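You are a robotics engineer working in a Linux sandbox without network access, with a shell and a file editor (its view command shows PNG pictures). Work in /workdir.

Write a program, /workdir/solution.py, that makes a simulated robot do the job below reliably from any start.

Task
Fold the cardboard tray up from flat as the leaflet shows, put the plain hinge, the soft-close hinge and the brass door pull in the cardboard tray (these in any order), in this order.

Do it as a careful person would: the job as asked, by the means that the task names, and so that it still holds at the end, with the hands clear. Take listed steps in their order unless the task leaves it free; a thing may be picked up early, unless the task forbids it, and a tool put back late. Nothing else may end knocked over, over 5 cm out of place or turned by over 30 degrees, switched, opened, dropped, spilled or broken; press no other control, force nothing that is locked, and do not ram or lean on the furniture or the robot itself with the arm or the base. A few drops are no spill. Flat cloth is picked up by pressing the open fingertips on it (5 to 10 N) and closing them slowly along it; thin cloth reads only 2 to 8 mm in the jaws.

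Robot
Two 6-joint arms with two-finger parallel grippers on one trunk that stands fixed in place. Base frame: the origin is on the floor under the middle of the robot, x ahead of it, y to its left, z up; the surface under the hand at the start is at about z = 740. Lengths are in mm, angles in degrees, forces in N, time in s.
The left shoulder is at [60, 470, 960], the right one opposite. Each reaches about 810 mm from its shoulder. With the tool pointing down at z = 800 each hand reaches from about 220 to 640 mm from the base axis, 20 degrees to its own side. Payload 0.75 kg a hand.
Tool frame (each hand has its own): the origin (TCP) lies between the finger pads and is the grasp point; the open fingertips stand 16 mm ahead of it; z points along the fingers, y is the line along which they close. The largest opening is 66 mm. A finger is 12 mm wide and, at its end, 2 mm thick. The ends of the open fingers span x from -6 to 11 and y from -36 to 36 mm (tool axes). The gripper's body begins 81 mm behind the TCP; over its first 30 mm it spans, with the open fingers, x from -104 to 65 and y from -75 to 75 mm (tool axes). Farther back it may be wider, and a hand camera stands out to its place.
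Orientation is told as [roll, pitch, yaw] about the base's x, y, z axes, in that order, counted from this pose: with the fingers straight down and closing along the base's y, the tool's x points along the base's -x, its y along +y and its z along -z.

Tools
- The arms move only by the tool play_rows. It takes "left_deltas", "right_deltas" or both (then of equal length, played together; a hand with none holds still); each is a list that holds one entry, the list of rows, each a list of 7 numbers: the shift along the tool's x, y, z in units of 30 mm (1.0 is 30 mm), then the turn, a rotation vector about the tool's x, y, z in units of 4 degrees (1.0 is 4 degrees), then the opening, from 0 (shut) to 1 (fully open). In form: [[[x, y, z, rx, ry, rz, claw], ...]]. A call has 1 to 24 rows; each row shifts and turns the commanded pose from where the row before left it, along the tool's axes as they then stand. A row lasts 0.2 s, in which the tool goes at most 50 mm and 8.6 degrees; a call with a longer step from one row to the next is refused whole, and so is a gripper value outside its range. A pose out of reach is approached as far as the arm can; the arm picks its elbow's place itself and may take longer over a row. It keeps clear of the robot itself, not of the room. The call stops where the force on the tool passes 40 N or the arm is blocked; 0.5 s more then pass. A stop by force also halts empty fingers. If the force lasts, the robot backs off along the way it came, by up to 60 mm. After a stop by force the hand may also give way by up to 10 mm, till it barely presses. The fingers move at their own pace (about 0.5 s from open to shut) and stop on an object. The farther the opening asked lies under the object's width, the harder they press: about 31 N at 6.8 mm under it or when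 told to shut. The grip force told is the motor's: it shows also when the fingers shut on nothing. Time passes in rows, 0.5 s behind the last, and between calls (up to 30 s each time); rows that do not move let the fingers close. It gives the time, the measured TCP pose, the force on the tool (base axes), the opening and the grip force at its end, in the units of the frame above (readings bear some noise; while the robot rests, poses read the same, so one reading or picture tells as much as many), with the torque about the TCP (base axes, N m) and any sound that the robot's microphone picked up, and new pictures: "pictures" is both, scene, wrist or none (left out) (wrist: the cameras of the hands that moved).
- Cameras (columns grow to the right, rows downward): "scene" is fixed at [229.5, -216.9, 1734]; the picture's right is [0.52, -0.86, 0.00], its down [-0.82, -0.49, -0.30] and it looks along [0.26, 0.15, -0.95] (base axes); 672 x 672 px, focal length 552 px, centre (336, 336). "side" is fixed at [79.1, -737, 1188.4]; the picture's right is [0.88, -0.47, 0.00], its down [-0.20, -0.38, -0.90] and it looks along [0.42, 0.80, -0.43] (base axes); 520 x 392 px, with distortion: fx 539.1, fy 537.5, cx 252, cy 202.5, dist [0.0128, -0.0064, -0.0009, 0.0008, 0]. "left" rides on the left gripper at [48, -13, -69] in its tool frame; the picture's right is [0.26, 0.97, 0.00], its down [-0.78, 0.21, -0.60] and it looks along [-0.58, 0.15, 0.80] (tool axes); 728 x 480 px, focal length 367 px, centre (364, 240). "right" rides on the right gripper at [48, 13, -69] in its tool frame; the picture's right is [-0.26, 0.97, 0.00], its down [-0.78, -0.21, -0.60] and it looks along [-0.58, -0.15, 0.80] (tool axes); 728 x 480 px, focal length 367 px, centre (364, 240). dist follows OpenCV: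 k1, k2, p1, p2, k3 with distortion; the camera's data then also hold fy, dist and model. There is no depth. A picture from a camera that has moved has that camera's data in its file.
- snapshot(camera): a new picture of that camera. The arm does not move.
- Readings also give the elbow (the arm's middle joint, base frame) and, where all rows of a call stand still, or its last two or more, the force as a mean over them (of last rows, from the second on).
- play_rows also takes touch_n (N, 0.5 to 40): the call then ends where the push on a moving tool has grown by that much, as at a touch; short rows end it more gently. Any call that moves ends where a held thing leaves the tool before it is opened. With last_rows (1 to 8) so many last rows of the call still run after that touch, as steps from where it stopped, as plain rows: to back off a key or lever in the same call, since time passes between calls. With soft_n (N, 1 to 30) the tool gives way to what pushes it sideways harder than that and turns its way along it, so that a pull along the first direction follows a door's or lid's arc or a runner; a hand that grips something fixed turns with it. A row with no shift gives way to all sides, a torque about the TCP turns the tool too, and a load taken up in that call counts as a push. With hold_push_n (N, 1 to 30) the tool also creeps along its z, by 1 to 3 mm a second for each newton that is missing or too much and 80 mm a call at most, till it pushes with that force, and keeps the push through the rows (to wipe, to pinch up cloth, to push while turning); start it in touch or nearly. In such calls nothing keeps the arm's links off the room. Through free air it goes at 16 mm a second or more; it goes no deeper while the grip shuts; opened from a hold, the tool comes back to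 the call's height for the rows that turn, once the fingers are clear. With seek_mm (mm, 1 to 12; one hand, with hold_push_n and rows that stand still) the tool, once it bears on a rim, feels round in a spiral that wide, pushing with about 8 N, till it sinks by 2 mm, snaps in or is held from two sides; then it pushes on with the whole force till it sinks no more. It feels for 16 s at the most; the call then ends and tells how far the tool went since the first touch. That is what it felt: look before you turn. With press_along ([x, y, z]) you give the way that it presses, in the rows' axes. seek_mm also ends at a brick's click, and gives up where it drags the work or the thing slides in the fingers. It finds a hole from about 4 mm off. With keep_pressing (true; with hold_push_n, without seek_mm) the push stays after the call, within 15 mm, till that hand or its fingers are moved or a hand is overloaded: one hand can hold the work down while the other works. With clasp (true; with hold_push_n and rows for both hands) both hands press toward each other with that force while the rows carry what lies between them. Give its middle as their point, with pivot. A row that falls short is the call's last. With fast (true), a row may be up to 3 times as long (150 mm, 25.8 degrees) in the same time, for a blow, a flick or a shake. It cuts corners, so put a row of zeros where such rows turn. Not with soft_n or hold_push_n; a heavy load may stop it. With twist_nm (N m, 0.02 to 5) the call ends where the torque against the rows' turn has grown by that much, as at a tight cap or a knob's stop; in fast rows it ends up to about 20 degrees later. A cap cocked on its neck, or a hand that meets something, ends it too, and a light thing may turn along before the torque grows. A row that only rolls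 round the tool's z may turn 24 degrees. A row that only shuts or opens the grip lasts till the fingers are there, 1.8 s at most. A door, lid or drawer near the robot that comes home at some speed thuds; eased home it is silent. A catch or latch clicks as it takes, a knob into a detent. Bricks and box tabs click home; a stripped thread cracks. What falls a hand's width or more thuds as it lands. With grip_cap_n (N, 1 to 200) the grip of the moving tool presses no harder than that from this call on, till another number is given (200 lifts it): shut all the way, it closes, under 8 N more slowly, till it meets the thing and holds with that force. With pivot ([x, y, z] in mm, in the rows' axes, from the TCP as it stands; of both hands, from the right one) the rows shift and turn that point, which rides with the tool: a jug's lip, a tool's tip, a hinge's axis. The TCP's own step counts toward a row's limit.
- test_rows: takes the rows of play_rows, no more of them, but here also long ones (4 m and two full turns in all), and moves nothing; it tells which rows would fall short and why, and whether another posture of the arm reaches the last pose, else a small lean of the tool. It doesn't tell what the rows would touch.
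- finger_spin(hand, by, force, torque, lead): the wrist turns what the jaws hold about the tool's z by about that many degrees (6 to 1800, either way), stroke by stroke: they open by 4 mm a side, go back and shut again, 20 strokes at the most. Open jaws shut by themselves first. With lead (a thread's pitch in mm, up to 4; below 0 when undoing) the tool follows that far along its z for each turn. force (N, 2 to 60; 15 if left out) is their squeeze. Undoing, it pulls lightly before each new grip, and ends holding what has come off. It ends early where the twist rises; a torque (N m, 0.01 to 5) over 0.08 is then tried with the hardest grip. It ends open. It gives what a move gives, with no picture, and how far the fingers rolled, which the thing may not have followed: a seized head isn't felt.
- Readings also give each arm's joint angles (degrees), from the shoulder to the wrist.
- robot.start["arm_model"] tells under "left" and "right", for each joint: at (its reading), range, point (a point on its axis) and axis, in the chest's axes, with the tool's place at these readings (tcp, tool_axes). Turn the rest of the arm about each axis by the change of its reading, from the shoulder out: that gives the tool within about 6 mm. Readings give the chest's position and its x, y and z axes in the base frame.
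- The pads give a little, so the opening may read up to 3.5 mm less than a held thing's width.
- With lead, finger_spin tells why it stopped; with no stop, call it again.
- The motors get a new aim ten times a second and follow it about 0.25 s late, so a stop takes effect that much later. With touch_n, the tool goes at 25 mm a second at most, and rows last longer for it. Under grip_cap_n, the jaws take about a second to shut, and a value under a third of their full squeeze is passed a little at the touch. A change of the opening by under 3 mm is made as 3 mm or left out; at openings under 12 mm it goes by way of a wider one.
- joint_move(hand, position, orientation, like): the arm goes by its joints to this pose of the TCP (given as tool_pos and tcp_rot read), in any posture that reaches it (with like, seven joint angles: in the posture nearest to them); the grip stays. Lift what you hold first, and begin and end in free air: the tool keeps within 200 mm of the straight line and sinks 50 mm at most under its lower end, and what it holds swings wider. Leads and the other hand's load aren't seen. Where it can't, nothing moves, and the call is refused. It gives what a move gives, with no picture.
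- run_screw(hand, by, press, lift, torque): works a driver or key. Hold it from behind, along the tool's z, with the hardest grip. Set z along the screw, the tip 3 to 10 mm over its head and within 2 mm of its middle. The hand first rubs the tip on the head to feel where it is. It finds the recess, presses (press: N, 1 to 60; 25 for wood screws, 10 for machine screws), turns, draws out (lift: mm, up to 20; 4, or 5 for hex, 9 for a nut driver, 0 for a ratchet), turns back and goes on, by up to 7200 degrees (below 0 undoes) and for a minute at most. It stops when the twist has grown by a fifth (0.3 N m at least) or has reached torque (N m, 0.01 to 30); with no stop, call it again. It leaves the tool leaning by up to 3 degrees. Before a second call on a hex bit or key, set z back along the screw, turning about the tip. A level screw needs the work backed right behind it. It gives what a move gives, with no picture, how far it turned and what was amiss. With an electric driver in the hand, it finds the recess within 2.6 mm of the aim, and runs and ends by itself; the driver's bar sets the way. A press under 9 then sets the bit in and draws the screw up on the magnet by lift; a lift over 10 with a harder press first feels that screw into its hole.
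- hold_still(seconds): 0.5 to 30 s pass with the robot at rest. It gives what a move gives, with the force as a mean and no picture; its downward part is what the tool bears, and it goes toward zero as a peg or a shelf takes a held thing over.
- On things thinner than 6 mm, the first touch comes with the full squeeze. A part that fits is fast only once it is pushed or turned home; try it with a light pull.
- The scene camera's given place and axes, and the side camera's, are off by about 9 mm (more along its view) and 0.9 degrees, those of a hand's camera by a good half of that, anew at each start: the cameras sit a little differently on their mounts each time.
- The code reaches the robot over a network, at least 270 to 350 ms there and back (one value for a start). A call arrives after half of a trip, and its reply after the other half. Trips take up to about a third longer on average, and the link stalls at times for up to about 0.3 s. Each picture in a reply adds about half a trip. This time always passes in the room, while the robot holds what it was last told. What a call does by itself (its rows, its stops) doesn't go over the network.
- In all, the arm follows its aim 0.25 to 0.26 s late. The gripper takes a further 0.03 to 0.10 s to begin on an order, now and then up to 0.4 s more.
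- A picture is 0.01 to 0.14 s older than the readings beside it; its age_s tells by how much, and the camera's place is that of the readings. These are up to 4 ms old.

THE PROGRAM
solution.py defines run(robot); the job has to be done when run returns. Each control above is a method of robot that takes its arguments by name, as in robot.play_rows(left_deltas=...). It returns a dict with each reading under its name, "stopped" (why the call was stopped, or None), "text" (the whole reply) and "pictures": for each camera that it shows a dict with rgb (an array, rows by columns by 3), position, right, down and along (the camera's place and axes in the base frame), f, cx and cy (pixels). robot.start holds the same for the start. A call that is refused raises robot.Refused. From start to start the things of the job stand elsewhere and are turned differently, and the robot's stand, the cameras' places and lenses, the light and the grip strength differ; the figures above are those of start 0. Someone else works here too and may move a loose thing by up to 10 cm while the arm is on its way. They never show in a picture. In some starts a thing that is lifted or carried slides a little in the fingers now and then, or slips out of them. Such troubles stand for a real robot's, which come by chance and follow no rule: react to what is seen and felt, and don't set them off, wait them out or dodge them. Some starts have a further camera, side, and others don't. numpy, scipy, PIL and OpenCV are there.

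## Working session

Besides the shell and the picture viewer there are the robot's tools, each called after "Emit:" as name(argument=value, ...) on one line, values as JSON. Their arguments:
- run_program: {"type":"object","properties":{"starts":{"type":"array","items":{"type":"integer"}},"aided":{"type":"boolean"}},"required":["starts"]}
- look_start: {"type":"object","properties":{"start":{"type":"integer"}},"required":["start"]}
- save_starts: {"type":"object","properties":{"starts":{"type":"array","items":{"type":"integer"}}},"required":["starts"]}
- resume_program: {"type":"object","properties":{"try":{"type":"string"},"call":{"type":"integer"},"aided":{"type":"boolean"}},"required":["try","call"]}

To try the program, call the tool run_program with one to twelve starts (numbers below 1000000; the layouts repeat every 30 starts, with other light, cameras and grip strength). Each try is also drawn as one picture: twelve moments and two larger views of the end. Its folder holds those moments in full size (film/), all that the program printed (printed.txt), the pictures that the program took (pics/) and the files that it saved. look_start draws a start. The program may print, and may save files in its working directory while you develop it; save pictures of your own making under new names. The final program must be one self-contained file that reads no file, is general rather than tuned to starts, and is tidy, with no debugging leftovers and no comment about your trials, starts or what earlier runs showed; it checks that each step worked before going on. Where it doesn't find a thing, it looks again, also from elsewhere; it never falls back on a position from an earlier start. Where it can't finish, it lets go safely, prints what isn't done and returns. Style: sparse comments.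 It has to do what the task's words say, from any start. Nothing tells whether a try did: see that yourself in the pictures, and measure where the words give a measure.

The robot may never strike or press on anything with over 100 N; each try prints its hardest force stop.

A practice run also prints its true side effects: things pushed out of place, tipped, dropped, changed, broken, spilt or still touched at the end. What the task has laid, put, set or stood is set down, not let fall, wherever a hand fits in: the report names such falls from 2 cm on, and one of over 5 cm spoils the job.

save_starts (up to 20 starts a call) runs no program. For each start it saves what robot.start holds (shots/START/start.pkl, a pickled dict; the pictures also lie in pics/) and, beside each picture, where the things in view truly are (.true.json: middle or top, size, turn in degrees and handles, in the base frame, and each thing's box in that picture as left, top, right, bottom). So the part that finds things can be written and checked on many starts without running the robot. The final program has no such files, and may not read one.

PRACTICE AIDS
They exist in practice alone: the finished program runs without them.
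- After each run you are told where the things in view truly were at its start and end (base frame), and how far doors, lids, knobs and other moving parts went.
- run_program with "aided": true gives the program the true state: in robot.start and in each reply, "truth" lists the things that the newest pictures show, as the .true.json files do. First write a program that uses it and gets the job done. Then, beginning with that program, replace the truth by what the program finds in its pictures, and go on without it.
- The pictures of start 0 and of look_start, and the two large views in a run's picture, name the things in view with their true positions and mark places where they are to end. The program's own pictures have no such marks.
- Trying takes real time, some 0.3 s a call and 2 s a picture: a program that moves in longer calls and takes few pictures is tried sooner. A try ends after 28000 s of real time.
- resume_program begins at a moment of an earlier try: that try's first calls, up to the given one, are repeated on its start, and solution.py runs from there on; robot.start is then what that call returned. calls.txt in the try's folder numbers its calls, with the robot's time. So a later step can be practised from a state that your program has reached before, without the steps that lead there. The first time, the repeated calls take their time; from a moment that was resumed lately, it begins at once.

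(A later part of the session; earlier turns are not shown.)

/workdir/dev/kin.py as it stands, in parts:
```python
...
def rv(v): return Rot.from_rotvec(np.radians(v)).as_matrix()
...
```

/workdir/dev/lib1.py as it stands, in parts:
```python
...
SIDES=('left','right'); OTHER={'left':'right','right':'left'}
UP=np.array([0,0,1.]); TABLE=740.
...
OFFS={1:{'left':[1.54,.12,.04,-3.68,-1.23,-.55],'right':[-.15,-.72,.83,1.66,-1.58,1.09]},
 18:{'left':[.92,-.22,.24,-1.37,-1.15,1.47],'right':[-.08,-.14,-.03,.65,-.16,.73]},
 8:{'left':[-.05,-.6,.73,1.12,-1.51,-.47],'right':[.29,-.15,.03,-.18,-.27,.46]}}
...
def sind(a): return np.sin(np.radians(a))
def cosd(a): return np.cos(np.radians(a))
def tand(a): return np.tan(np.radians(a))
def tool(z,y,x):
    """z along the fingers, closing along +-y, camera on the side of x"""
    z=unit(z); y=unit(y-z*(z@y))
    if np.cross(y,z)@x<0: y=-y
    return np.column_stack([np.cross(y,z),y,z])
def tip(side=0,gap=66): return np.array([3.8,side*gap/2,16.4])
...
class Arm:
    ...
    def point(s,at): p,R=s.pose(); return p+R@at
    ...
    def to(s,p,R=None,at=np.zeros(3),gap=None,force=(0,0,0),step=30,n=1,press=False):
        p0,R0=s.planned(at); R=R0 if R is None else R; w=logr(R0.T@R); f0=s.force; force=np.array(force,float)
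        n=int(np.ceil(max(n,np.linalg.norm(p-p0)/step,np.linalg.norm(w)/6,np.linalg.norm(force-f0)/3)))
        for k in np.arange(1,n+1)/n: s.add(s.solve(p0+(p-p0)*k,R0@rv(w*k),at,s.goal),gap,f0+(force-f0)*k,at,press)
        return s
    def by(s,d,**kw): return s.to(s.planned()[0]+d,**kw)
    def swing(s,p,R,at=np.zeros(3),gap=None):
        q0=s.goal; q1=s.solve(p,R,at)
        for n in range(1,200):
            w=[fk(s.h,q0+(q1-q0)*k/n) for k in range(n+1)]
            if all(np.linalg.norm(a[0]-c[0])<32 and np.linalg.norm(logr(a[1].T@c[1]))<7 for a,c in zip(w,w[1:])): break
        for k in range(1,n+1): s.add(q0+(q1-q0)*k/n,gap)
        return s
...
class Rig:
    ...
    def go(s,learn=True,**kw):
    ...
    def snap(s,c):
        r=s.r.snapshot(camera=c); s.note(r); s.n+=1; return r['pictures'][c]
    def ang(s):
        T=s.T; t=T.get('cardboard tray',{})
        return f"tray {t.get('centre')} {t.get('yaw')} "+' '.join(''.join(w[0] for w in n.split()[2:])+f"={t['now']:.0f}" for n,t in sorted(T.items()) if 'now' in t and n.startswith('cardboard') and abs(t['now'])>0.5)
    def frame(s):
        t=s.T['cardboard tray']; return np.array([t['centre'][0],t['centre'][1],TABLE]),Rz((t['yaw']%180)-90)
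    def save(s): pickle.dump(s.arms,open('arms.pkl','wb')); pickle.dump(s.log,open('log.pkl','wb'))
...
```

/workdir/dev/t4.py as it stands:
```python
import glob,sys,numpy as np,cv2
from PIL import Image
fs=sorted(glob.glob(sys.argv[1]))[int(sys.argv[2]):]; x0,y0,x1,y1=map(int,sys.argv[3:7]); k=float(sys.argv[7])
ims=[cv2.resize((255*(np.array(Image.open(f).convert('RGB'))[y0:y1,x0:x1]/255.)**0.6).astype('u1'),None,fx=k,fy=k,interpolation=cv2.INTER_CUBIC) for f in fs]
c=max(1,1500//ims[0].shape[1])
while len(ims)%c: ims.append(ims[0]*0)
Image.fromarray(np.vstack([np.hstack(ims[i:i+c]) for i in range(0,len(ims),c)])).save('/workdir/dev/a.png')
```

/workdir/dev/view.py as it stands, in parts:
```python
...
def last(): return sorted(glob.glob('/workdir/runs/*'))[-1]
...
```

View /workdir/dev/a.png

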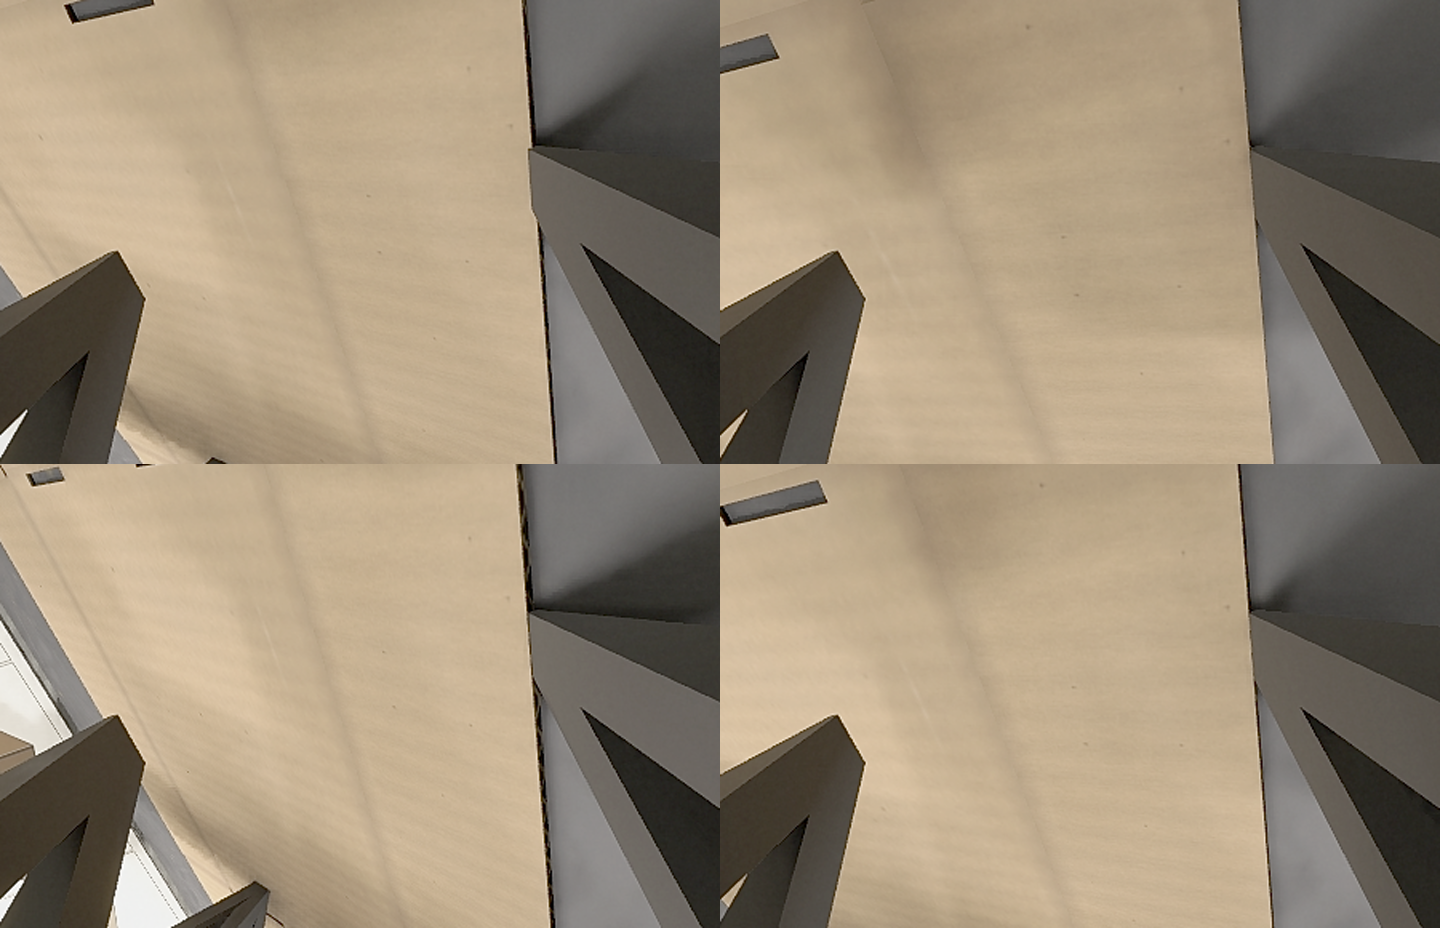

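```bash
cd /workdir; for r in 008 012; do echo == $r; cut -c1-170 runs/$r*/printed.txt | head -40; done; cat runs/012*/solution.py | tail -22
```

```text
== 008
[  63.6   31.1  116.   -80.2   20.5 -138.7]
!! margin right -0.2
  > right hand out of reach, approached as far as the arm can: row 12 (row 12: joint 6 at its end (1 is at the shoulder); short by 14.0 mm and 7.0 degrees)
hold n=2 | l p=[455.6  75.5 757.4] err=[-2.9 -1.4  2.3] F=[-6.2, 4.7, 4.3]
hold n=3 | l p=[456.   75.3 756.9] err=[ 11.6 -15.4  29.6] F=[0.7, -1.4, 19.0]
  > right hand out of reach, approached as far as the arm can: row 2 (row 2: joint 6 at its end (1 is at the shoulder); short by 11.0 mm and 0.0 degrees)
down tip [-131.8  -69.3   61.5] [-1.7, -0.6, 2.1]    tray [444.0, -6.0, 741.0] yaw -80.0 tilt 0 
slide tip [-109.2  -76.7   60.5] [-5.3, -6.8, 1.2]    tray [444.0, -6.0, 741.0] yaw -80.0 tilt 0 
arc 10 tip [-111.   -77.9   61.5] [1.2, 0.9, -4.8]    tray [444.0, -6.0, 741.0] yaw -80.0 tilt 0 
arc 20 tip [-110.   -75.6   69.4] [0.5, -1.0, -6.2]    tray [444.0, -6.0, 741.0] yaw -80.0 tilt 0 
arc 30 tip [-106.7  -72.9   76.2] [-0.2, -0.7, -5.7]    tray [444.0, -6.0, 741.0] yaw -80.0 tilt 0 
arc 45 tip [-101.2  -71.5   84.9] [-0.2, 0.5, -6.1]    tray [444.0, -6.0, 741.0] yaw -80.0 tilt 0 
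arc 60 tip [-91.8 -67.6  95.2] [-1.3, -3.4, -4.1]    tray [444.0, -6.0, 741.0] yaw -80.0 tilt 0 
free tip [-131.5  -65.3  115.5] [5.9, 7.6, -4.2]    tray [444.0, -6.0, 741.0] yaw -80.0 tilt 0 
wait tip [-131.5  -65.3  115.5] [5.9, 7.6, -4.2]    tray [444.0, -6.0, 741.0] yaw -80.0 tilt 0 
push 70 tip [-81.4 -60.1  91.8] [-4.0, -5.1, -0.8]    tray [444.0, -6.0, 741.0] yaw -80.0 tilt 0 
free tip [-100.1  -63.4   72.5] [3.9, 4.1, -0.8]    tray [444.0, -6.0, 741.0] yaw -80.0 tilt 0 
!! margin right -1.8
push 90 tip [-68.4 -59.1  99.5] [-5.2, -7.3, 0.3]    tray [444.0, -6.0, 741.0] yaw -80.0 tilt 0 
!! margin right -1.8
free tip [-99.  -64.7  71.6] [4.4, 5.9, -1.7]    tray [444.0, -6.0, 741.0] yaw -80.0 tilt 0 
!! margin right -4.6
push 110 tip [-54.6 -56.4  94.6] [-6.3, -7.7, 1.1]    tray [444.0, -6.0, 741.0] yaw -80.0 tilt 0 
!! margin right -4.6
free tip [-98.8 -64.6  71.2] [2.7, 6.3, -0.8]    tray [444.0, -6.0, 741.0] yaw -80.0 tilt 0 
!! margin right -4.6
push 130 tip [-44.3 -55.5  88.1] [-5.8, -6.9, 0.7]    tray [444.0, -6.0, 741.0] yaw -80.0 tilt 0 
!! margin right -4.6
free tip [-99.3 -63.7  71.2] [3.7, 6.3, -1.7]    tray [444.0, -6.0, 741.0] yaw -80.0 tilt 0 
wait tip [-99.3 -63.7  71.2] [3.7, 6.3, -1.7]    tray [444.0, -6.0, 741.0] yaw -80.0 tilt 0 
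== 012
arc 35 [   0. -208.   26.] [2.9, -4.6, -5.4] -80.0 tilt 0 riw=13 row=2 rwt=13
arc 50 [   0. -201.   34.] [2.9, -3.9, -4.2] -80.0 tilt 0 riw=21 rwt=19
arc 65 [  -0. -194.   41.] [-0.9, -5.7, -1.3] -80.0 tilt 0 riw=32 rwt=19
free [   1. -232.   51.] [8.3, 3.3, -5.2] -80.0 tilt 0 riw=11 rwt=4
wait [   1. -232.   51.] [8.3, 3.3, -5.2] -80.0 tilt 0 riw=11 rwt=4
under [  -1. -187.    5.] [-7.7, -4.5, 3.6] -80.0 tilt 0 riw=17 row=3 rwt=10
under [   3. -153.    5.] [-8.4, -6.9, 3.1] -80.0 tilt 0 riw=20 row=16 rwt=13
import sys,os; sys.path.insert(0,'/workdir/dev')
from lib0 import *
np.set_printoptions(precision=1,suppress=True)
def run(robot):
    b=Bot(robot); L=pickle.load(open('/workdir/runs/007_start18/log.pkl','rb')); b.cmd=L[-1]['cmd']; b.snap('scene')
    c,F=b.frame(); X,Y=F[:,0],F[:,1]; Z=np.array([0,0,1.])
    W=lambda x,y,z: c+F@[x,y,z]
    RR=tool(lean(Y,35),Y)
    tip=np.array([2,-33,16.])
    def rep(tag,cam='side'):
        b.snap(cam); p,R=b.read('right'); print(tag,np.round(F.T@(p+R@tip-c)),b.last['right_ft_force'],b.ang()[33:])
    def arc(a,r=53,f=3,y0=-160):
        d=-Y*np.cos(np.radians(a))+Z*np.sin(np.radians(a))
        return aim('right',W(0,y0,1)+d*r+Z*4,RR,-d*f,tip)
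    for a in (35,50,65):
        b.go('right',*arc(a),n=3); rep(f'arc {a}')
    b.go('right',*aim('right',W(0,-235,60),RR,(0,0,0),tip),n=3); rep('free')
    robot.hold_still(seconds=5); rep('wait')
    b.go('right',*aim('right',W(0,-235,4),RR,(0,0,0),tip),n=3)
    b.go('right',*aim('right',W(0,-185,4),RR,(0,0,0),tip),n=5); rep('under')
    b.go('right',*aim('right',W(0,-145,4),RR,(0,0,0),tip),n=5); rep('under')
    b.save()
```

```bash
cd /workdir; sed -i "s/{t\['now'\]:.0f}/{t['now']:.1f}/; s/abs(t\['now'\])>0.5/abs(t['now'])>0.25/" dev/lib1.py
cat > solution.py <<'E'
import sys,os; sys.path.insert(0,'/workdir/dev')
from lib1 import *
def run(robot):
    b=Rig(robot); k=int(os.getcwd().split('start')[-1])
    for h in SIDES: b.arms[h].offset=np.array(OFFS[k][h])
    c,F=b.frame(); X,Y=F[:,0],F[:,1]; W=lambda x,y,z: c+F@[x,y,z]
    s=-1; a=b.right; o=b.left; e=-1; n=X*s; y=-10
    RH=tool(-UP-e*-Y*tand(30),Y,-X); H=W(-s*45,10,1.7)
    o.swing(H+UP*75,RH,tip(),gap=0); b.go(); o.to(H+UP*10,at=tip()); b.go()
    o.to(H,at=tip(),force=-UP*13,press=True); b.go(); print('holder',F.T@(o.point(tip())-c),o.F)
    for al,push in ((30,4),(30,7)):
        b.snap('side'); c,F=b.frame(); X,Y=F[:,0],F[:,1]; n=X*s
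        RW=tool(-UP-n*tand(al),X,Y*e); at=tip(np.sign(RW[:,1]@n))
        def rep(tag,cam='right'):
            if cam: b.snap(cam)
            print(al,tag,F.T@(a.point(at)-c),F.T@a.F,b.ang()[4:])
        a.swing(W(s*130,y,45),RW,at,gap=66); b.go()
        a.to(W(s*130,y,10),at=at); b.go()
        a.to(W(s*130,y,0),at=at,force=-UP*3,press=True); b.go(); rep('land',None)
        z=a.point(at)[2]-TABLE
        a.to(W(s*123.5,y,z),at=at,force=-UP*3-n*push,n=6); o.to(H,at=tip(),force=-UP*13+n*push*.5,press=True,n=6); b.go(); rep('edge')
        def arc(t,r): return W(s*70.9,y,z)+r*(n*cosd(t)+UP*sind(t))
        for t in (0,.5,1,2,3,4,6,9,15):
            a.to(arc(t,52.6),at=at,force=-push*(n*cosd(t)+UP*sind(t)),n=2)
            b.go(); rep(f'arc {t}')
        a.to(W(s*135,y,15),at=at); o.to(H,at=tip(),force=-UP*13,press=True); b.go(); rep('free')
    b.save()
E
```

```text
(no output)
```

Emit:
run_program(starts=[18], aided=true)

```text
start 18: the program ran to its end; ended at 57 s after 55 calls; force stops 0; side effects: fittings is still touched; picture: runs/018_start18/film.png
truly, at the start (base frame, mm): cardboard tray middle [444.0, -6.0, 741.0], turned -80.0 degrees; plain hinge middle [343.0, -306.0, 750.0], turned -1.0 degrees; cardboard tray inside top [448.0, -5.0, 742.0], turned -80.0 degrees; soft-close hinge middle [554.0, -272.0, 754.0], turned -169.0 degrees; brass door pull middle [368.0, 429.0, 754.0], turned -5.0 degrees; cardboard tray right front ear middle [374.0, -156.0, 741.0], turned to 0.0 degrees (shut 90.0, open 0.0); cardboard tray right outer wall middle [467.0, -136.0, 741.0], turned to 0.0 degrees (shut 90.0, open 0.0); cardboard tray right wall top middle [472.0, -164.0, 741.0], turned to 0.0 degrees (shut 90.0, open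 0.0); cardboard tray left front ear middle [326.0, 110.0, 741.0], turned to 0.0 degrees (shut 90.0, open 0.0); cardboard tray right inner wall middle [477.0, -191.0, 741.0], turned to 0.0 degrees (shut 90.0, open 0.0); cardboard tray left outer wall middle [421.0, 124.0, 741.0], turned to 0.0 degrees (shut 90.0, open 0.0); cardboard tray left wall top middle [416.0, 152.0, 741.0], turned to 0.0 degrees (shut 90.0, open 0.0); cardboard tray front wall middle [349.0, -23.0, 741.0], turned to 0.0 degrees (shut 90.0, open 0.0); cardboard tray left inner wall middle [411.0, 179.0, 741.0], turned to 0.0 degrees (shut 90.0, open 0.0); cardboard tray right back ear middle [562.0, -122.0, 741.0], turned to 0.0 degrees (shut 90.0, open 0.0); cardboard tray left back ear middle [515.0, 144.0, 741.0], turned to 0.0 degrees (shut 90.0, open 0.0)
truly, at the end (base frame, mm): cardboard tray middle [447.0, -5.0, 741.0], turned -79.0 degrees; plain hinge middle [343.0, -306.0, 750.0], turned -1.0 degrees; cardboard tray inside top [451.0, -4.0, 742.0], turned -79.0 degrees; soft-close hinge middle [554.0, -272.0, 754.0], turned -169.0 degrees; brass door pull middle [368.0, 429.0, 754.0], turned -5.0 degrees; cardboard tray front wall middle [352.0, -24.0, 741.0], turned to -0.0 degrees (shut 90.0, open 0.0); cardboard tray back wall middle [543.0, 14.0, 741.0], turned to 0.6 degrees (shut 90.0, open 0.0); cardboard tray left outer wall middle [422.0, 124.0, 741.0], turned to 0.1 degrees (shut 90.0, open 0.0); cardboard tray left back ear middle [515.0, 146.0, 741.0], turned to 0.0 degrees (shut 90.0, open 0.0); cardboard tray right front ear middle [380.0, -156.0, 741.0], turned to 0.0 degrees (shut 90.0, open 0.0); cardboard tray left front ear middle [328.0, 109.0, 741.0], turned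 to 0.0 degrees (shut 90.0, open 0.0); cardboard tray left wall top middle [417.0, 152.0, 741.0], turned to -0.0 degrees (shut 90.0, open 0.0); cardboard tray right outer wall middle [473.0, -135.0, 741.0], turned to 0.1 degrees (shut 90.0, open 0.0); cardboard tray right back ear middle [567.0, -119.0, 741.0], turned to -0.0 degrees (shut 90.0, open 0.0); cardboard tray left inner wall middle [411.0, 180.0, 741.0], turned to -0.0 degrees (shut 90.0, open 0.0); cardboard tray right wall top middle [478.0, -162.0, 741.0], turned to -0.0 degrees (shut 90.0, open 0.0)
truly, parts that move: cardboard tray right front ear turns from 90 (shut) to 0 (open) degrees: 0 at the start, 0 to 0 on the way, 0 at the end; cardboard tray right outer wall turns from 90 (shut) to 0 (open) degrees: 0 at the start, 0 to 0.1 on the way, 0.1 at the end; cardboard tray right wall top turns from 90 (shut) to 0 (open) degrees: 0 at the start, 0 to 0 on the way, -0 at the end; cardboard tray left front ear turns from 90 (shut) to 0 (open) degrees: 0 at the start, 0 to 0 on the way, 0 at the end; cardboard tray right inner wall turns from 90 (shut) to 0 (open) degrees: 0 at the start, 0 to 0 on the way, 0 at the end; cardboard tray left outer wall turns from 90 (shut) to 0 (open) degrees: 0 at the start, 0 to 0.1 on the way, 0.1 at the end; cardboard tray left wall top turns from 90 (shut) to 0 (open) degrees: 0 at the start, 0 to 0 on the way, -0 at the end; cardboard tray front wall turns from 90 (shut) to 0 (open) degrees: 0 at the start, 0 to 7.5 on the way, -0 at the end
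holder [44.4 13.1  2.3] [ 1.2 -2.4 21.8]
30 land [-132.1  -13.3    1. ] [-6.5 -6.5 16.2]  [444.0, -6.0, 741.0] -80.0 
30 edge [-123.7  -11.6    1.5] [-13.6  -7.6  12.9]  [444.0, -6.0, 741.0] -80.0 
30 arc 0 [-120.6  -10.8    1.3] [-11.1  -6.7   3.9]  [444.0, -6.0, 741.0] -80.0 
30 arc 0.5 [-120.6   -8.4    1.6] [-7.2  2.2  2.1]  [444.0, -6.0, 741.0] -80.0 
30 arc 1 [-120.6   -8.7    1.5] [-5.4  3.6 -0.3]  [444.0, -6.0, 741.0] -80.0 
30 arc 2 [-120.6   -9.4    1.4] [-3.2  8.  -3.6]  [444.0, -6.0, 741.0] -80.0 
30 arc 3 [-120.6   -9.5    1.5] [-4.4  5.7 -6.3]  [444.0, -6.0, 741.0] -80.0 
30 arc 4 [-120.1   -9.4    2.9] [-1.7  4.3 -6.1]  [444.0, -6.0, 741.0] -80.0 fw=1.0
30 arc 6 [-120.1   -9.5    4.6] [-4.   3.  -6.8]  [444.0, -6.0, 741.0] -80.0 fw=3.1
30 arc 9 [-119.9   -9.5    6.8] [-1.7  6.9 -7.7]  [444.0, -6.0, 741.0] -80.0 fw=5.3
30 arc 15 [-113.9  -15.5   11.7] [-1.   1.4 -7. ]  [445.0, -6.0, 741.0] -80.0 
30 free [-134.9  -10.1   12. ] [ 6.   8.6 -5.7]  [444.0, -6.0, 741.0] -80.0 
30 land [-132.1  -11.4    1. ] [-3.  -5.3 10. ]  [445.0, -6.0, 741.0] -80.0 
30 edge [-119.5  -12.9    1.2] [-17.1  -7.8   8.3]  [445.0, -6.0, 741.0] -80.0 bw=0.6
30 arc 0 [-118.7  -13.4    1.5] [-17.6  -8.    3.4]  [446.0, -5.0, 741.0] -79.0 bw=0.6 fw=0.6
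30 arc 0.5 [-117.8  -13.4    1.4] [-14.3  -2.1   1.9]  [447.0, -5.0, 741.0] -79.0 bw=0.6 fw=0.6
30 arc 1 [-117.7  -13.4    1.5] [-13.7  -3.8   0. ]  [447.0, -5.0, 741.0] -79.0 bw=0.6 fw=0.7
30 arc 2 [-117.6  -13.3    1.6] [-11.5  -0.   -3.2]  [447.0, -5.0, 741.0] -79.0 bw=0.6 fw=0.7
30 arc 3 [-117.3  -13.7    2.7] [-11.4  -0.4  -4. ]  [447.0, -5.0, 741.0] -79.0 bw=0.6 fw=0.9
30 arc 4 [-117.2  -13.5    3. ] [-10.6   4.6  -4.2]  [447.0, -5.0, 741.0] -79.0 bw=0.6 fw=1.1
30 arc 6 [-116.9  -13.7    3.2] [-9.   3.  -5.3]  [447.0, -5.0, 741.0] -79.0 bw=0.6 fw=1.5
30 arc 9 [-116.7  -13.6    3.6] [-9.5  5.  -6.4]  [447.0, -5.0, 741.0] -79.0 bw=0.6 fw=1.9
30 arc 15 [-116.7  -13.5    8.2] [-8.8  2.  -7.1]  [447.0, -5.0, 741.0] -79.0 bw=0.6 fw=7.5
30 free [-137.1  -10.     9.4] [ 6.1  8.5 -5.9]  [447.0, -5.0, 741.0] -79.0 bw=0.6
```

```bash
cd /workdir; python3 dev/t4.py 'runs/018*/pics/*right.png' 1 445 105 520 200 2.8
```

```text
(no output)
```

View /workdir/dev/a.png

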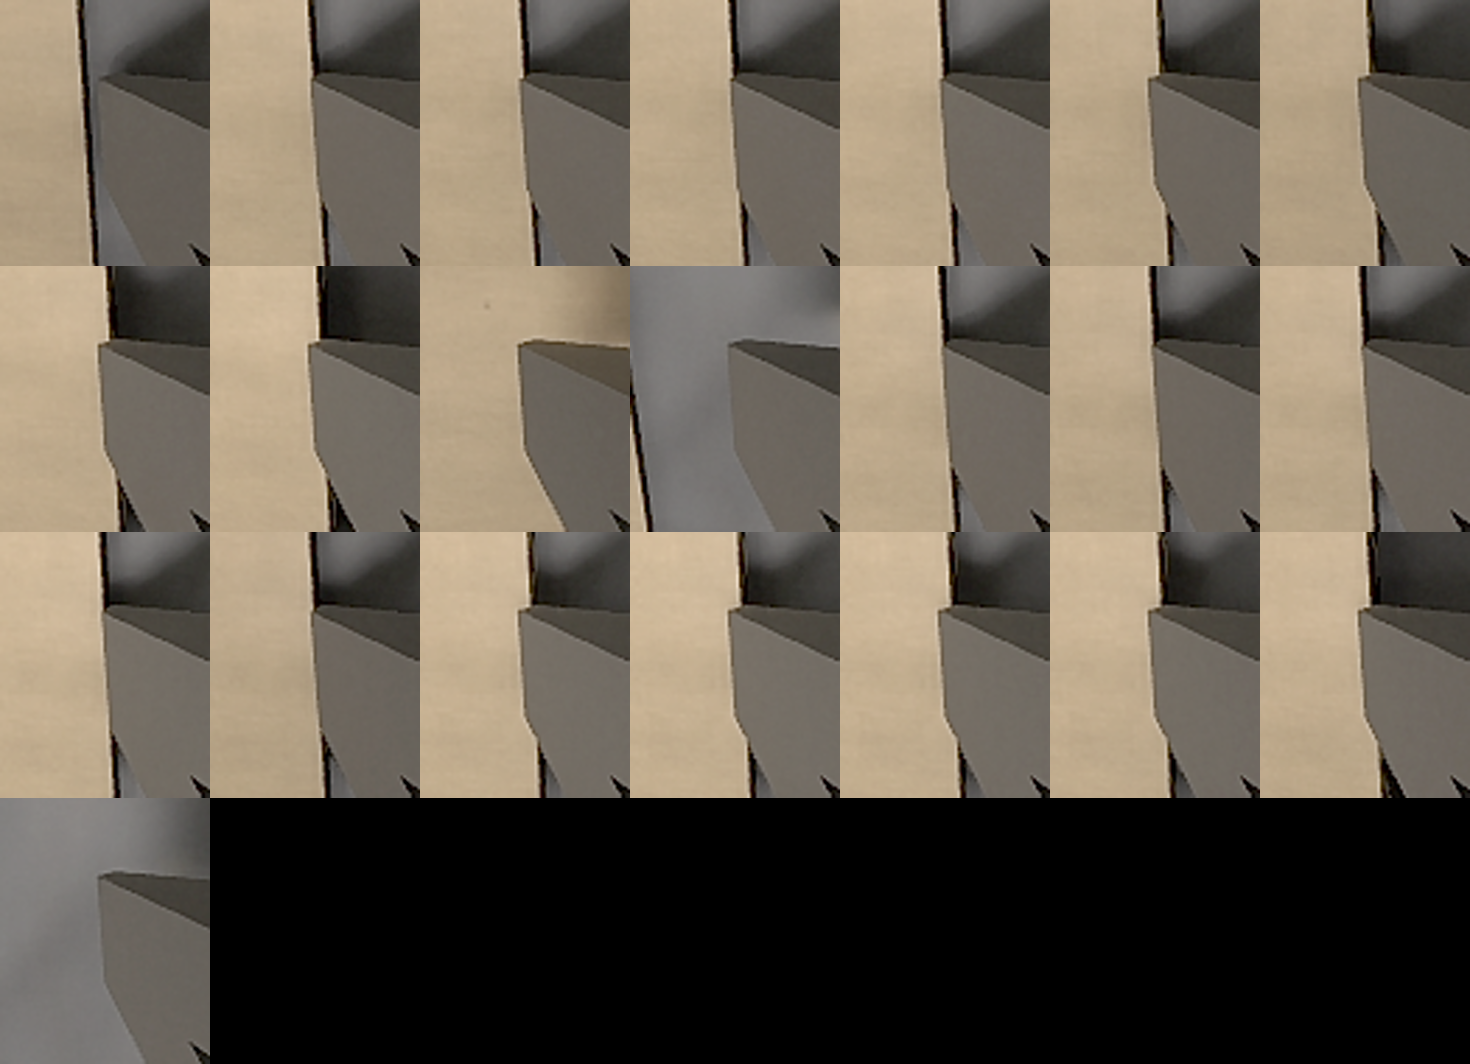

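```bash
cd /workdir; cat > solution.py <<'E'
import sys,os; sys.path.insert(0,'/workdir/dev')
from lib1 import *
def run(robot):
    b=Rig(robot); k=int(os.getcwd().split('start')[-1])
    for h in SIDES: b.arms[h].offset=np.array(OFFS[k][h])
    c,F=b.frame(); X,Y=F[:,0],F[:,1]; W=lambda x,y,z: c+F@[x,y,z]
    s=-1; a=b.right; o=b.left; e=-1; n=X*s; y=-20
    RH=tool(-UP-e*-Y*tand(30),Y,-X); H=W(-s*55,20,1.7)
    o.swing(H+UP*75,RH,tip(),gap=0); b.go(); o.to(H+UP*10,at=tip()); b.go()
    o.to(H,at=tip(),force=-UP*13,press=True); b.go(); print('holder',F.T@(o.point(tip())-c),o.F)
    for al,push,top in ((5,7,12),(15,7,12),(40,7,12),(30,7,45)):
        b.snap('side'); c,F=b.frame(); X,Y=F[:,0],F[:,1]; n=X*s
        RW=tool(-UP-n*tand(al),X,Y*e); at=tip(np.sign(RW[:,1]@n))
        def rep(tag,cam='right'):
            if cam: b.snap(cam)
            print(al,tag,F.T@(a.point(at)-c),F.T@a.F,b.ang()[4:])
        a.swing(W(s*130,y,45),RW,at,gap=66); b.go()
        a.to(W(s*130,y,10),at=at); b.go()
        a.to(W(s*130,y,0),at=at,force=-UP*1,press=True); b.go(); rep('land',None)
        z=a.point(at)[2]-TABLE
        a.to(W(s*123.5,y,z),at=at,force=-UP*2-n*push,n=6); o.to(H,at=tip(),force=-UP*13+n*push*.5,press=True,n=6); b.go(); rep('edge')
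        def arc(t,r): return W(s*70.9,y,z)+r*(n*cosd(t)+UP*sind(t))
        for t0 in range(0,top,15):
            for t in range(t0,t0+15,2):
                a.to(arc(t,52.6),at=at,force=-push*min(1,(60-t)/45)*(n*cosd(t)+UP*sind(t)))
            b.go(); rep(f'arc {t}')
        if top<20: a.to(W(s*135,y,15),at=at); o.to(H,at=tip(),force=-UP*13,press=True); b.go(); rep('free')
    o.to(H,at=tip(),force=-UP*13,press=True)
    for t0 in (50,80,110,140):
        for t in range(t0,t0+21,10): a.to(arc(t,42),at=at,n=2)
        b.go(learn=False); rep(f'arc {t} {F.T@(arc(t,42)-c)}')
    for t in range(150,59,-15): a.to(arc(t,42),at=at)
    b.go(); rep('free')
    b.save()
E
```

```text
(no output)
```

Emit:
run_program(starts=[18], aided=true)

```text
start 18: the program ran to its end; ended at 73 s after 55 calls; force stops 1, the hardest at 40 N; side effects: fittings is still touched; picture: runs/019_start18/film.png
truly, at the start (base frame, mm): cardboard tray middle [444.0, -6.0, 741.0], turned -80.0 degrees; plain hinge middle [343.0, -306.0, 750.0], turned -1.0 degrees; cardboard tray inside top [448.0, -5.0, 742.0], turned -80.0 degrees; soft-close hinge middle [554.0, -272.0, 754.0], turned -169.0 degrees; brass door pull middle [368.0, 429.0, 754.0], turned -5.0 degrees; cardboard tray right front ear middle [374.0, -156.0, 741.0], turned to 0.0 degrees (shut 90.0, open 0.0); cardboard tray right outer wall middle [467.0, -136.0, 741.0], turned to 0.0 degrees (shut 90.0, open 0.0); cardboard tray right wall top middle [472.0, -164.0, 741.0], turned to 0.0 degrees (shut 90.0, open 0.0); cardboard tray left front ear middle [326.0, 110.0, 741.0], turned to 0.0 degrees (shut 90.0, open 0.0); cardboard tray right inner wall middle [477.0, -191.0, 741.0],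 turned to 0.0 degrees (shut 90.0, open 0.0); cardboard tray left outer wall middle [421.0, 124.0, 741.0], turned to 0.0 degrees (shut 90.0, open 0.0); cardboard tray left wall top middle [416.0, 152.0, 741.0], turned to 0.0 degrees (shut 90.0, open 0.0); cardboard tray front wall middle [349.0, -23.0, 741.0], turned to 0.0 degrees (shut 90.0, open 0.0); cardboard tray left inner wall middle [411.0, 179.0, 741.0], turned to 0.0 degrees (shut 90.0, open 0.0); cardboard tray right back ear middle [562.0, -122.0, 741.0], turned to 0.0 degrees (shut 90.0, open 0.0); cardboard tray left back ear middle [515.0, 144.0, 741.0], turned to 0.0 degrees (shut 90.0, open 0.0)
truly, at the end (base frame, mm): cardboard tray middle [453.0, -3.0, 741.0], turned -77.0 degrees; plain hinge middle [343.0, -306.0, 750.0], turned -1.0 degrees; cardboard tray inside top [457.0, -2.0, 742.0], turned -77.0 degrees; soft-close hinge middle [554.0, -272.0, 754.0], turned -169.0 degrees; brass door pull middle [368.0, 429.0, 754.0], turned -5.0 degrees; cardboard tray back wall middle [548.0, 18.0, 741.0], turned to 0.6 degrees (shut 90.0, open 0.0); cardboard tray front wall middle [359.0, -25.0, 741.0], turned to -0.0 degrees (shut 90.0, open 0.0); cardboard tray left outer wall middle [424.0, 125.0, 741.0], turned to 0.2 degrees (shut 90.0, open 0.0); cardboard tray left back ear middle [516.0, 150.0, 741.0], turned to 0.2 degrees (shut 90.0, open 0.0); cardboard tray right front ear middle [390.0, -156.0, 741.0], turned to 0.1 degrees (shut 90.0, open 0.0); cardboard tray left wall top middle [417.0, 153.0, 741.0], turned to 0.0 degrees (shut 90.0, open 0.0); cardboard tray right outer wall middle [483.0, -132.0, 741.0], turned to 0.3 degrees (shut 90.0, open 0.0); cardboard tray left front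 ear middle [330.0, 107.0, 741.0], turned to 0.2 degrees (shut 90.0, open 0.0); cardboard tray left inner wall middle [411.0, 180.0, 741.0], turned to -0.0 degrees (shut 90.0, open 0.0); cardboard tray right back ear middle [577.0, -114.0, 741.0], turned to 0.2 degrees (shut 90.0, open 0.0); cardboard tray right wall top middle [489.0, -160.0, 741.0], turned to -0.1 degrees (shut 90.0, open 0.0)
truly, parts that move: cardboard tray right front ear turns from 90 (shut) to 0 (open) degrees: 0 at the start, 0 to 0.1 on the way, 0.1 at the end; cardboard tray right outer wall turns from 90 (shut) to 0 (open) degrees: 0 at the start, 0 to 0.3 on the way, 0.3 at the end; cardboard tray right wall top turns from 90 (shut) to 0 (open) degrees: 0 at the start, -0.1 to 0 on the way, -0.1 at the end; cardboard tray left front ear turns from 90 (shut) to 0 (open) degrees: 0 at the start, 0 to 0.3 on the way, 0.2 at the end; cardboard tray right inner wall turns from 90 (shut) to 0 (open) degrees: 0 at the start, 0 to 0 on the way, -0 at the end; cardboard tray left outer wall turns from 90 (shut) to 0 (open) degrees: 0 at the start, 0 to 0.3 on the way, 0.2 at the end; cardboard tray left wall top turns from 90 (shut) to 0 (open) degrees: 0 at the start, 0 to 0 on the way, 0 at the end; cardboard tray front wall turns from 90 (shut) to 0 (open) degrees: 0 at the start, 0 to 5.2 on the way, -0 at the end
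holder [53.6 23.9  2.3] [-1.9  0.2 23.3]
5 land [-127.9  -18.6    3.3] [0.3 0.9 2.5]  [444.0, -6.0, 741.0] -80.0 
STOP stopped in row 6 (left hand): the force on the tool passed its limit at 40 N (the readings
5 edge [-118.3  -26.5    0.6] [6.9 6.  3.6]  [447.0, -5.0, 741.0] -79.0 bw=0.6 lfe=0.3 low=0.3 rbe=0.3 row=0.3
5 arc 14 [-87.5 -43.1  16.7] [ 6.3  5.7 -5.5]  [452.0, -4.0, 741.0] -78.0 bw=0.6 lfe=0.3 low=0.3 rbe=0.3 row=0.3
5 free [-136.9  -17.5   11.9] [ 8.3 10.2 -4.6]  [452.0, -4.0, 741.0] -78.0 bw=0.6 lfe=0.3 low=0.3 rbe=0.3 row=0.3
15 land [-132.7  -23.1    1.2] [-6.6 -7.4  2.8]  [452.0, -4.0, 741.0] -78.0 bw=0.6 lfe=0.3 low=0.3 rbe=0.3 row=0.3
15 edge [-120.3  -27.4    1. ] [-20.8  -9.9   5.9]  [453.0, -4.0, 741.0] -78.0 bw=0.6 lfe=0.3 low=0.3 rbe=0.3 row=0.3
15 arc 14 [-118.4  -28.6    5.2] [-9.6  0.9 -8.3]  [454.0, -4.0, 741.0] -77.0 bw=0.6 fw=5.2 lfe=0.3 low=0.3 rbe=0.3 row=0.3
15 free [-135.5  -18.2   13.3] [ 6.8  9.2 -6.1]  [454.0, -3.0, 741.0] -77.0 bw=0.6 lfe=0.3 low=0.3 rbe=0.3 row=0.3
40 land [-130.4  -21.5    2.4] [-1.5 -3.5  4.1]  [454.0, -3.0, 741.0] -77.0 bw=0.6 lfe=0.3 low=0.3 rbe=0.3 row=0.3
40 edge [-99.  -39.5   6.1] [-4.3 -6.6  3.6]  [454.0, -3.0, 741.0] -77.0 bw=0.6 low=0.3 rbe=0.3 row=0.3
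40 arc 14 [-96.4 -40.   16.5] [ 1.1  1.3 -6.4]  [454.0, -3.0, 741.0] -77.0 bw=0.6 low=0.3 rbe=0.3 row=0.3
40 free [-135.5  -19.5   12.8] [ 4.4  7.9 -6. ]  [454.0, -3.0, 741.0] -77.0 bw=0.6 low=0.3 rbe=0.3 row=0.3
30 land [-129.6  -20.2    2.4] [-4.8 -6.9  3.4]  [454.0, -3.0, 741.0] -77.0 bw=0.6 low=0.3 row=0.3
30 edge [-95.4 -40.7   7.3] [-6.1 -5.8  2.6]  [454.0, -3.0, 741.0] -77.0 bw=0.6 low=0.3 row=0.3
30 arc 14 [-93.5 -41.   18.8] [-0.5 -1.2 -4.9]  [454.0, -3.0, 741.0] -77.0 bw=0.6 low=0.3 row=0.3
30 arc 29 [-99.3 -35.   26.4] [-0.1 -1.1 -6.2]  [453.0, -3.0, 741.0] -77.0 bw=0.6 low=0.3 row=0.3
30 arc 44 [-102.8  -26.9   36.4] [ 0.5  0.8 -5.1]  [453.0, -3.0, 741.0] -77.0 bw=0.6 low=0.3 row=0.3
30 arc 70 [-85.3 -20.   41.9] [-85.2 -18.1  43.5] [-7.1 -7.7  0.9]  [453.0, -3.0, 741.0] -77.0 bw=0.6 low=0.3 row=0.3
30 arc 100 [-63.6 -20.   43.8] [-63.7 -18.6  45.7] [-7.7 -7.9  1. ]  [453.0, -3.0, 741.0] -77.0 bw=0.6 row=0.3
30 arc 130 [-43.9 -20.   34.6] [-43.5 -18.8  36.1] [-8.  -8.1  2.5]  [453.0, -3.0, 741.0] -77.0 bw=0.6 row=0.3
30 arc 160 [-31.4 -20.   16.8] [-29.4 -17.7  18.8] [-8.3 -7.1  3.3]  [453.0, -3.0, 741.0] -77.0 bw=0.6 row=0.3
30 free [-91.5 -18.9  37.1] [ 8.4  8.8 -5.1]  [453.0, -3.0, 741.0] -77.0 bw=0.6 row=0.3
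```

```bash
cd /workdir; for r in 013 014; do echo == $r; cut -c1-170 runs/$r*/printed.txt | head -40; done; grep -i -m3 "stopped" runs/019*/calls.txt | cut -c1-600; head -c 1500 runs/019*/calls.txt
```

```text
== 013
out [   1. -207.   22.] [10.3, 3.7, -5.6] -80.0 tilt 0 riw=13 row=3 rwt=7
in [  24. -198.   11.] [-5.8, -18.9, 9.3] 76.0 tilt 0 riw=21 rwt=6
push 50 [   5. -148.   24.] [1.2, -4.7, -3.5] 76.0 tilt 0 riw=24 row=28 rwt=18
free [   3. -146.   15.] [-4.0, -3.9, 4.5] 76.0 tilt 0 riw=23 row=28 rwt=16
push 70 [  -1. -124.   30.] [-0.3, -2.5, -4.4] 76.0 tilt 0 riw=13 row=58 rwt=9
free [   1. -140.   15.] [-2.6, -1.9, 4.5] 76.0 tilt 0 riw=14 row=40 rwt=8
push 90 [  -3. -109.   33.] [-1.1, -3.4, 0.3] 76.0 tilt 0 riw=13 row=79 rwt=7
free [   2. -138.   17.] [-0.4, -0.8, 3.3] 76.0 tilt 0 riw=13 row=42 rwt=7
push 110 [ -0. -97.  37.] [-4.4, -4.7, 0.8] 76.0 tilt 0 riw=13 row=98 rwt=7
free [   1. -138.   16.] [-1.2, -1.1, 3.5] 76.0 tilt 0 riw=13 row=49 rwt=7
push 130 [  2. -82.  36.] [-8.0, -5.5, 4.2] 76.0 tilt 0 riw=13 row=119 rwt=7
free [   2. -139.   16.] [-0.9, -0.6, 3.4] 76.0 tilt 0 riw=13 row=61 rwt=7
push 150 [  1. -69.  29.] [-8.6, -5.2, 4.2] 76.0 tilt 0 riw=13 row=139 rwt=7
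free [   2. -138.   17.] [1.4, 0.2, 3.1] 76.0 tilt 0 riw=13 row=73 rwt=7
wait [   2. -138.   17.] [1.4, 0.2, 3.1] 76.0 tilt 0 riw=13 row=73 rwt=7
== 014
push 150 [  0. -71.  26.] [-9.5, -6.1, 4.7] [450.0, 2.0, 741.0] yaw -76.0 tilt 0 riw=13 row=145 rwt=7
free after 20 [   3. -133.   27.] [4.9, 2.3, 1.0] [451.0, 2.0, 741.0] yaw -76.0 tilt 0 riw=13 row=88 rwt=7
push 170 [ -0. -64.  13.] [-8.2, -5.5, 4.7] [451.0, 2.0, 741.0] yaw -76.0 tilt 0 riw=13 row=164 rwt=7
free after 0 [   3. -136.   27.] [1.1, 0.5, 1.6] [451.0, 2.0, 741.0] yaw -76.0 tilt 0 riw=13 row=95 rwt=7
push 190 [  1. -63.   7.] [-12.8, -10.5, 14.0] [451.0, 2.0, 741.0] yaw -76.0 tilt 0 riw=10 row=172 rwt=4
free after 0 [   4. -136.   28.] [1.5, 0.1, 2.5] [451.0, 2.0, 741.0] yaw -76.0 tilt 0 riw=10 row=101 rwt=5
push 210 [  4. -61.   7.] [-17.4, -15.0, 26.0] [453.0, 3.0, 741.0] yaw -75.0 tilt 0 riw=10 row=172 rwt=4
free after 0 [   4. -135.   28.] [3.5, 2.0, 1.5] [454.0, 3.0, 741.0] yaw -75.0 tilt 0 riw=10 row=104 rwt=5
push 210 [  3. -62.   7.] [-16.2, -13.5, 24.6] [455.0, 4.0, 741.0] yaw -74.0 tilt 0 riw=10 row=172 rwt=4
free after 10 [   4. -137.   28.] [2.4, 2.2, 1.8] [456.0, 4.0, 741.0] yaw -74.0 tilt 0 riw=10 row=106 rwt=5
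dragged [ -61. -226.  100.] [6.8, 1.6, -4.4] [390.0, 43.0, 741.0] yaw -71.0 tilt 0 riw=10 row=103 rwt=5
1 2.3 s play_rows
2 3.7 s play_rows
3 5.7 s play_rows
4 6.0 s snapshot
5 10.0 s play_rows
6 11.2 s play_rows
7 12.3 s play_rows
8 14.4 s play_rows
9 14.7 s snapshot
10 17.7 s play_rows
11 18.0 s snapshot
12 20.0 s play_rows
13 20.3 s snapshot
14 20.8 s snapshot
15 22.2 s play_rows
16 23.4 s play_rows
17 24.4 s play_rows
18 26.5 s play_rows
19 26.8 s snapshot
20 29.5 s play_rows
21 29.8 s snapshot
22 31.4 s play_rows
23 31.7 s snapshot
24 32.2 s snapshot
25 34.5 s play_rows
26 35.7 s play_rows
27 36.7 s play_rows
28 38.9 s play_rows
29 39.2 s snapshot
30 41.8 s play_rows
31 42.1 s snapshot
32 43.7 s play_rows
33 44.0 s snapshot
34 44.5 s snapshot
35 45.9 s play_rows
36 47.2 s play_rows
37 48.2 s play_rows
38 50.4 s play_rows
39 50.8 s snapshot
40 53.4 s play_rows
41 53.7 s snapshot
42 56.4 s play_rows
43 56.7 s snapshot
44 59.3 s play_rows
45 59.6 s snapshot
46 61.8 s play_rows
47 62.1 s snapshot
48 64.3 s play_rows
49 64.7 s snapshot
50 66.9 s play_rows
51 67.2 s snapshot
52 69.4 s play_rows
53 69.8 s snapshot
54 72.2 s play_rows
55 72.5 s snapshot
```

```bash
cd /workdir; cat > solution.py <<'E'
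import sys,os; sys.path.insert(0,'/workdir/dev')
from lib1 import *
def run(robot):
    b=Rig(robot); k=int(os.getcwd().split('start')[-1])
    for h in SIDES: b.arms[h].offset=np.array(OFFS[k][h])
    def squeeze(a,s,y,beta,cap):
        b.snap('side'); c,F=b.frame(); X,Y=F[:,0],F[:,1]; W=lambda x,y,z: c+F@[x,y,z]; n=X*s; e=np.sign(y)
        def rep(tag,cam=a.h):
            if cam: b.snap(cam)
            print(tag,F.T@(a.point(tip(-sd,a.width))-c),F.T@(a.point(tip(sd,a.width))-c),F.T@a.F,a.width,b.last[a.h+'_finger_force'],b.ang()[4:])
        R=tool(-UP-n*tand(1.5)-e*Y*tand(beta),X,Y*e); sd=np.sign(R[:,1]@n); z=5*sind(beta)
        a.swing(W(s*96,y,60),R,tip(),gap=66); b.go()
        a.to(W(s*96,y,10),at=tip()); b.go()
        a.to(W(s*96,y,z+.8),at=tip(),force=-UP*11,press=True); b.go(); rep('land')
        a.to(W(s*96,y,z+.8),at=tip(),force=-UP*11,press=True,gap=52,n=6); b.go(grip_cap_n=cap); rep('shut')
        at=tip(-sd,a.width); P=a.point(at)
        for t in (5,10,20,30,40):
            a.to(P,rv(np.cross(n,UP)*t)@R,at=at,force=-UP*13,n=3); b.go(); rep(f'turn {t}')
        a.to(P,at=at,gap=66,n=3); a.by(UP*70); b.go(grip_cap_n=200); rep('free')
        a.by([0,e*100,30]); b.go()
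    squeeze(b.right,-1,-50,0,10)
    squeeze(b.left,1,80,12,10)
    b.save()
E
```

```text
(no output)
```

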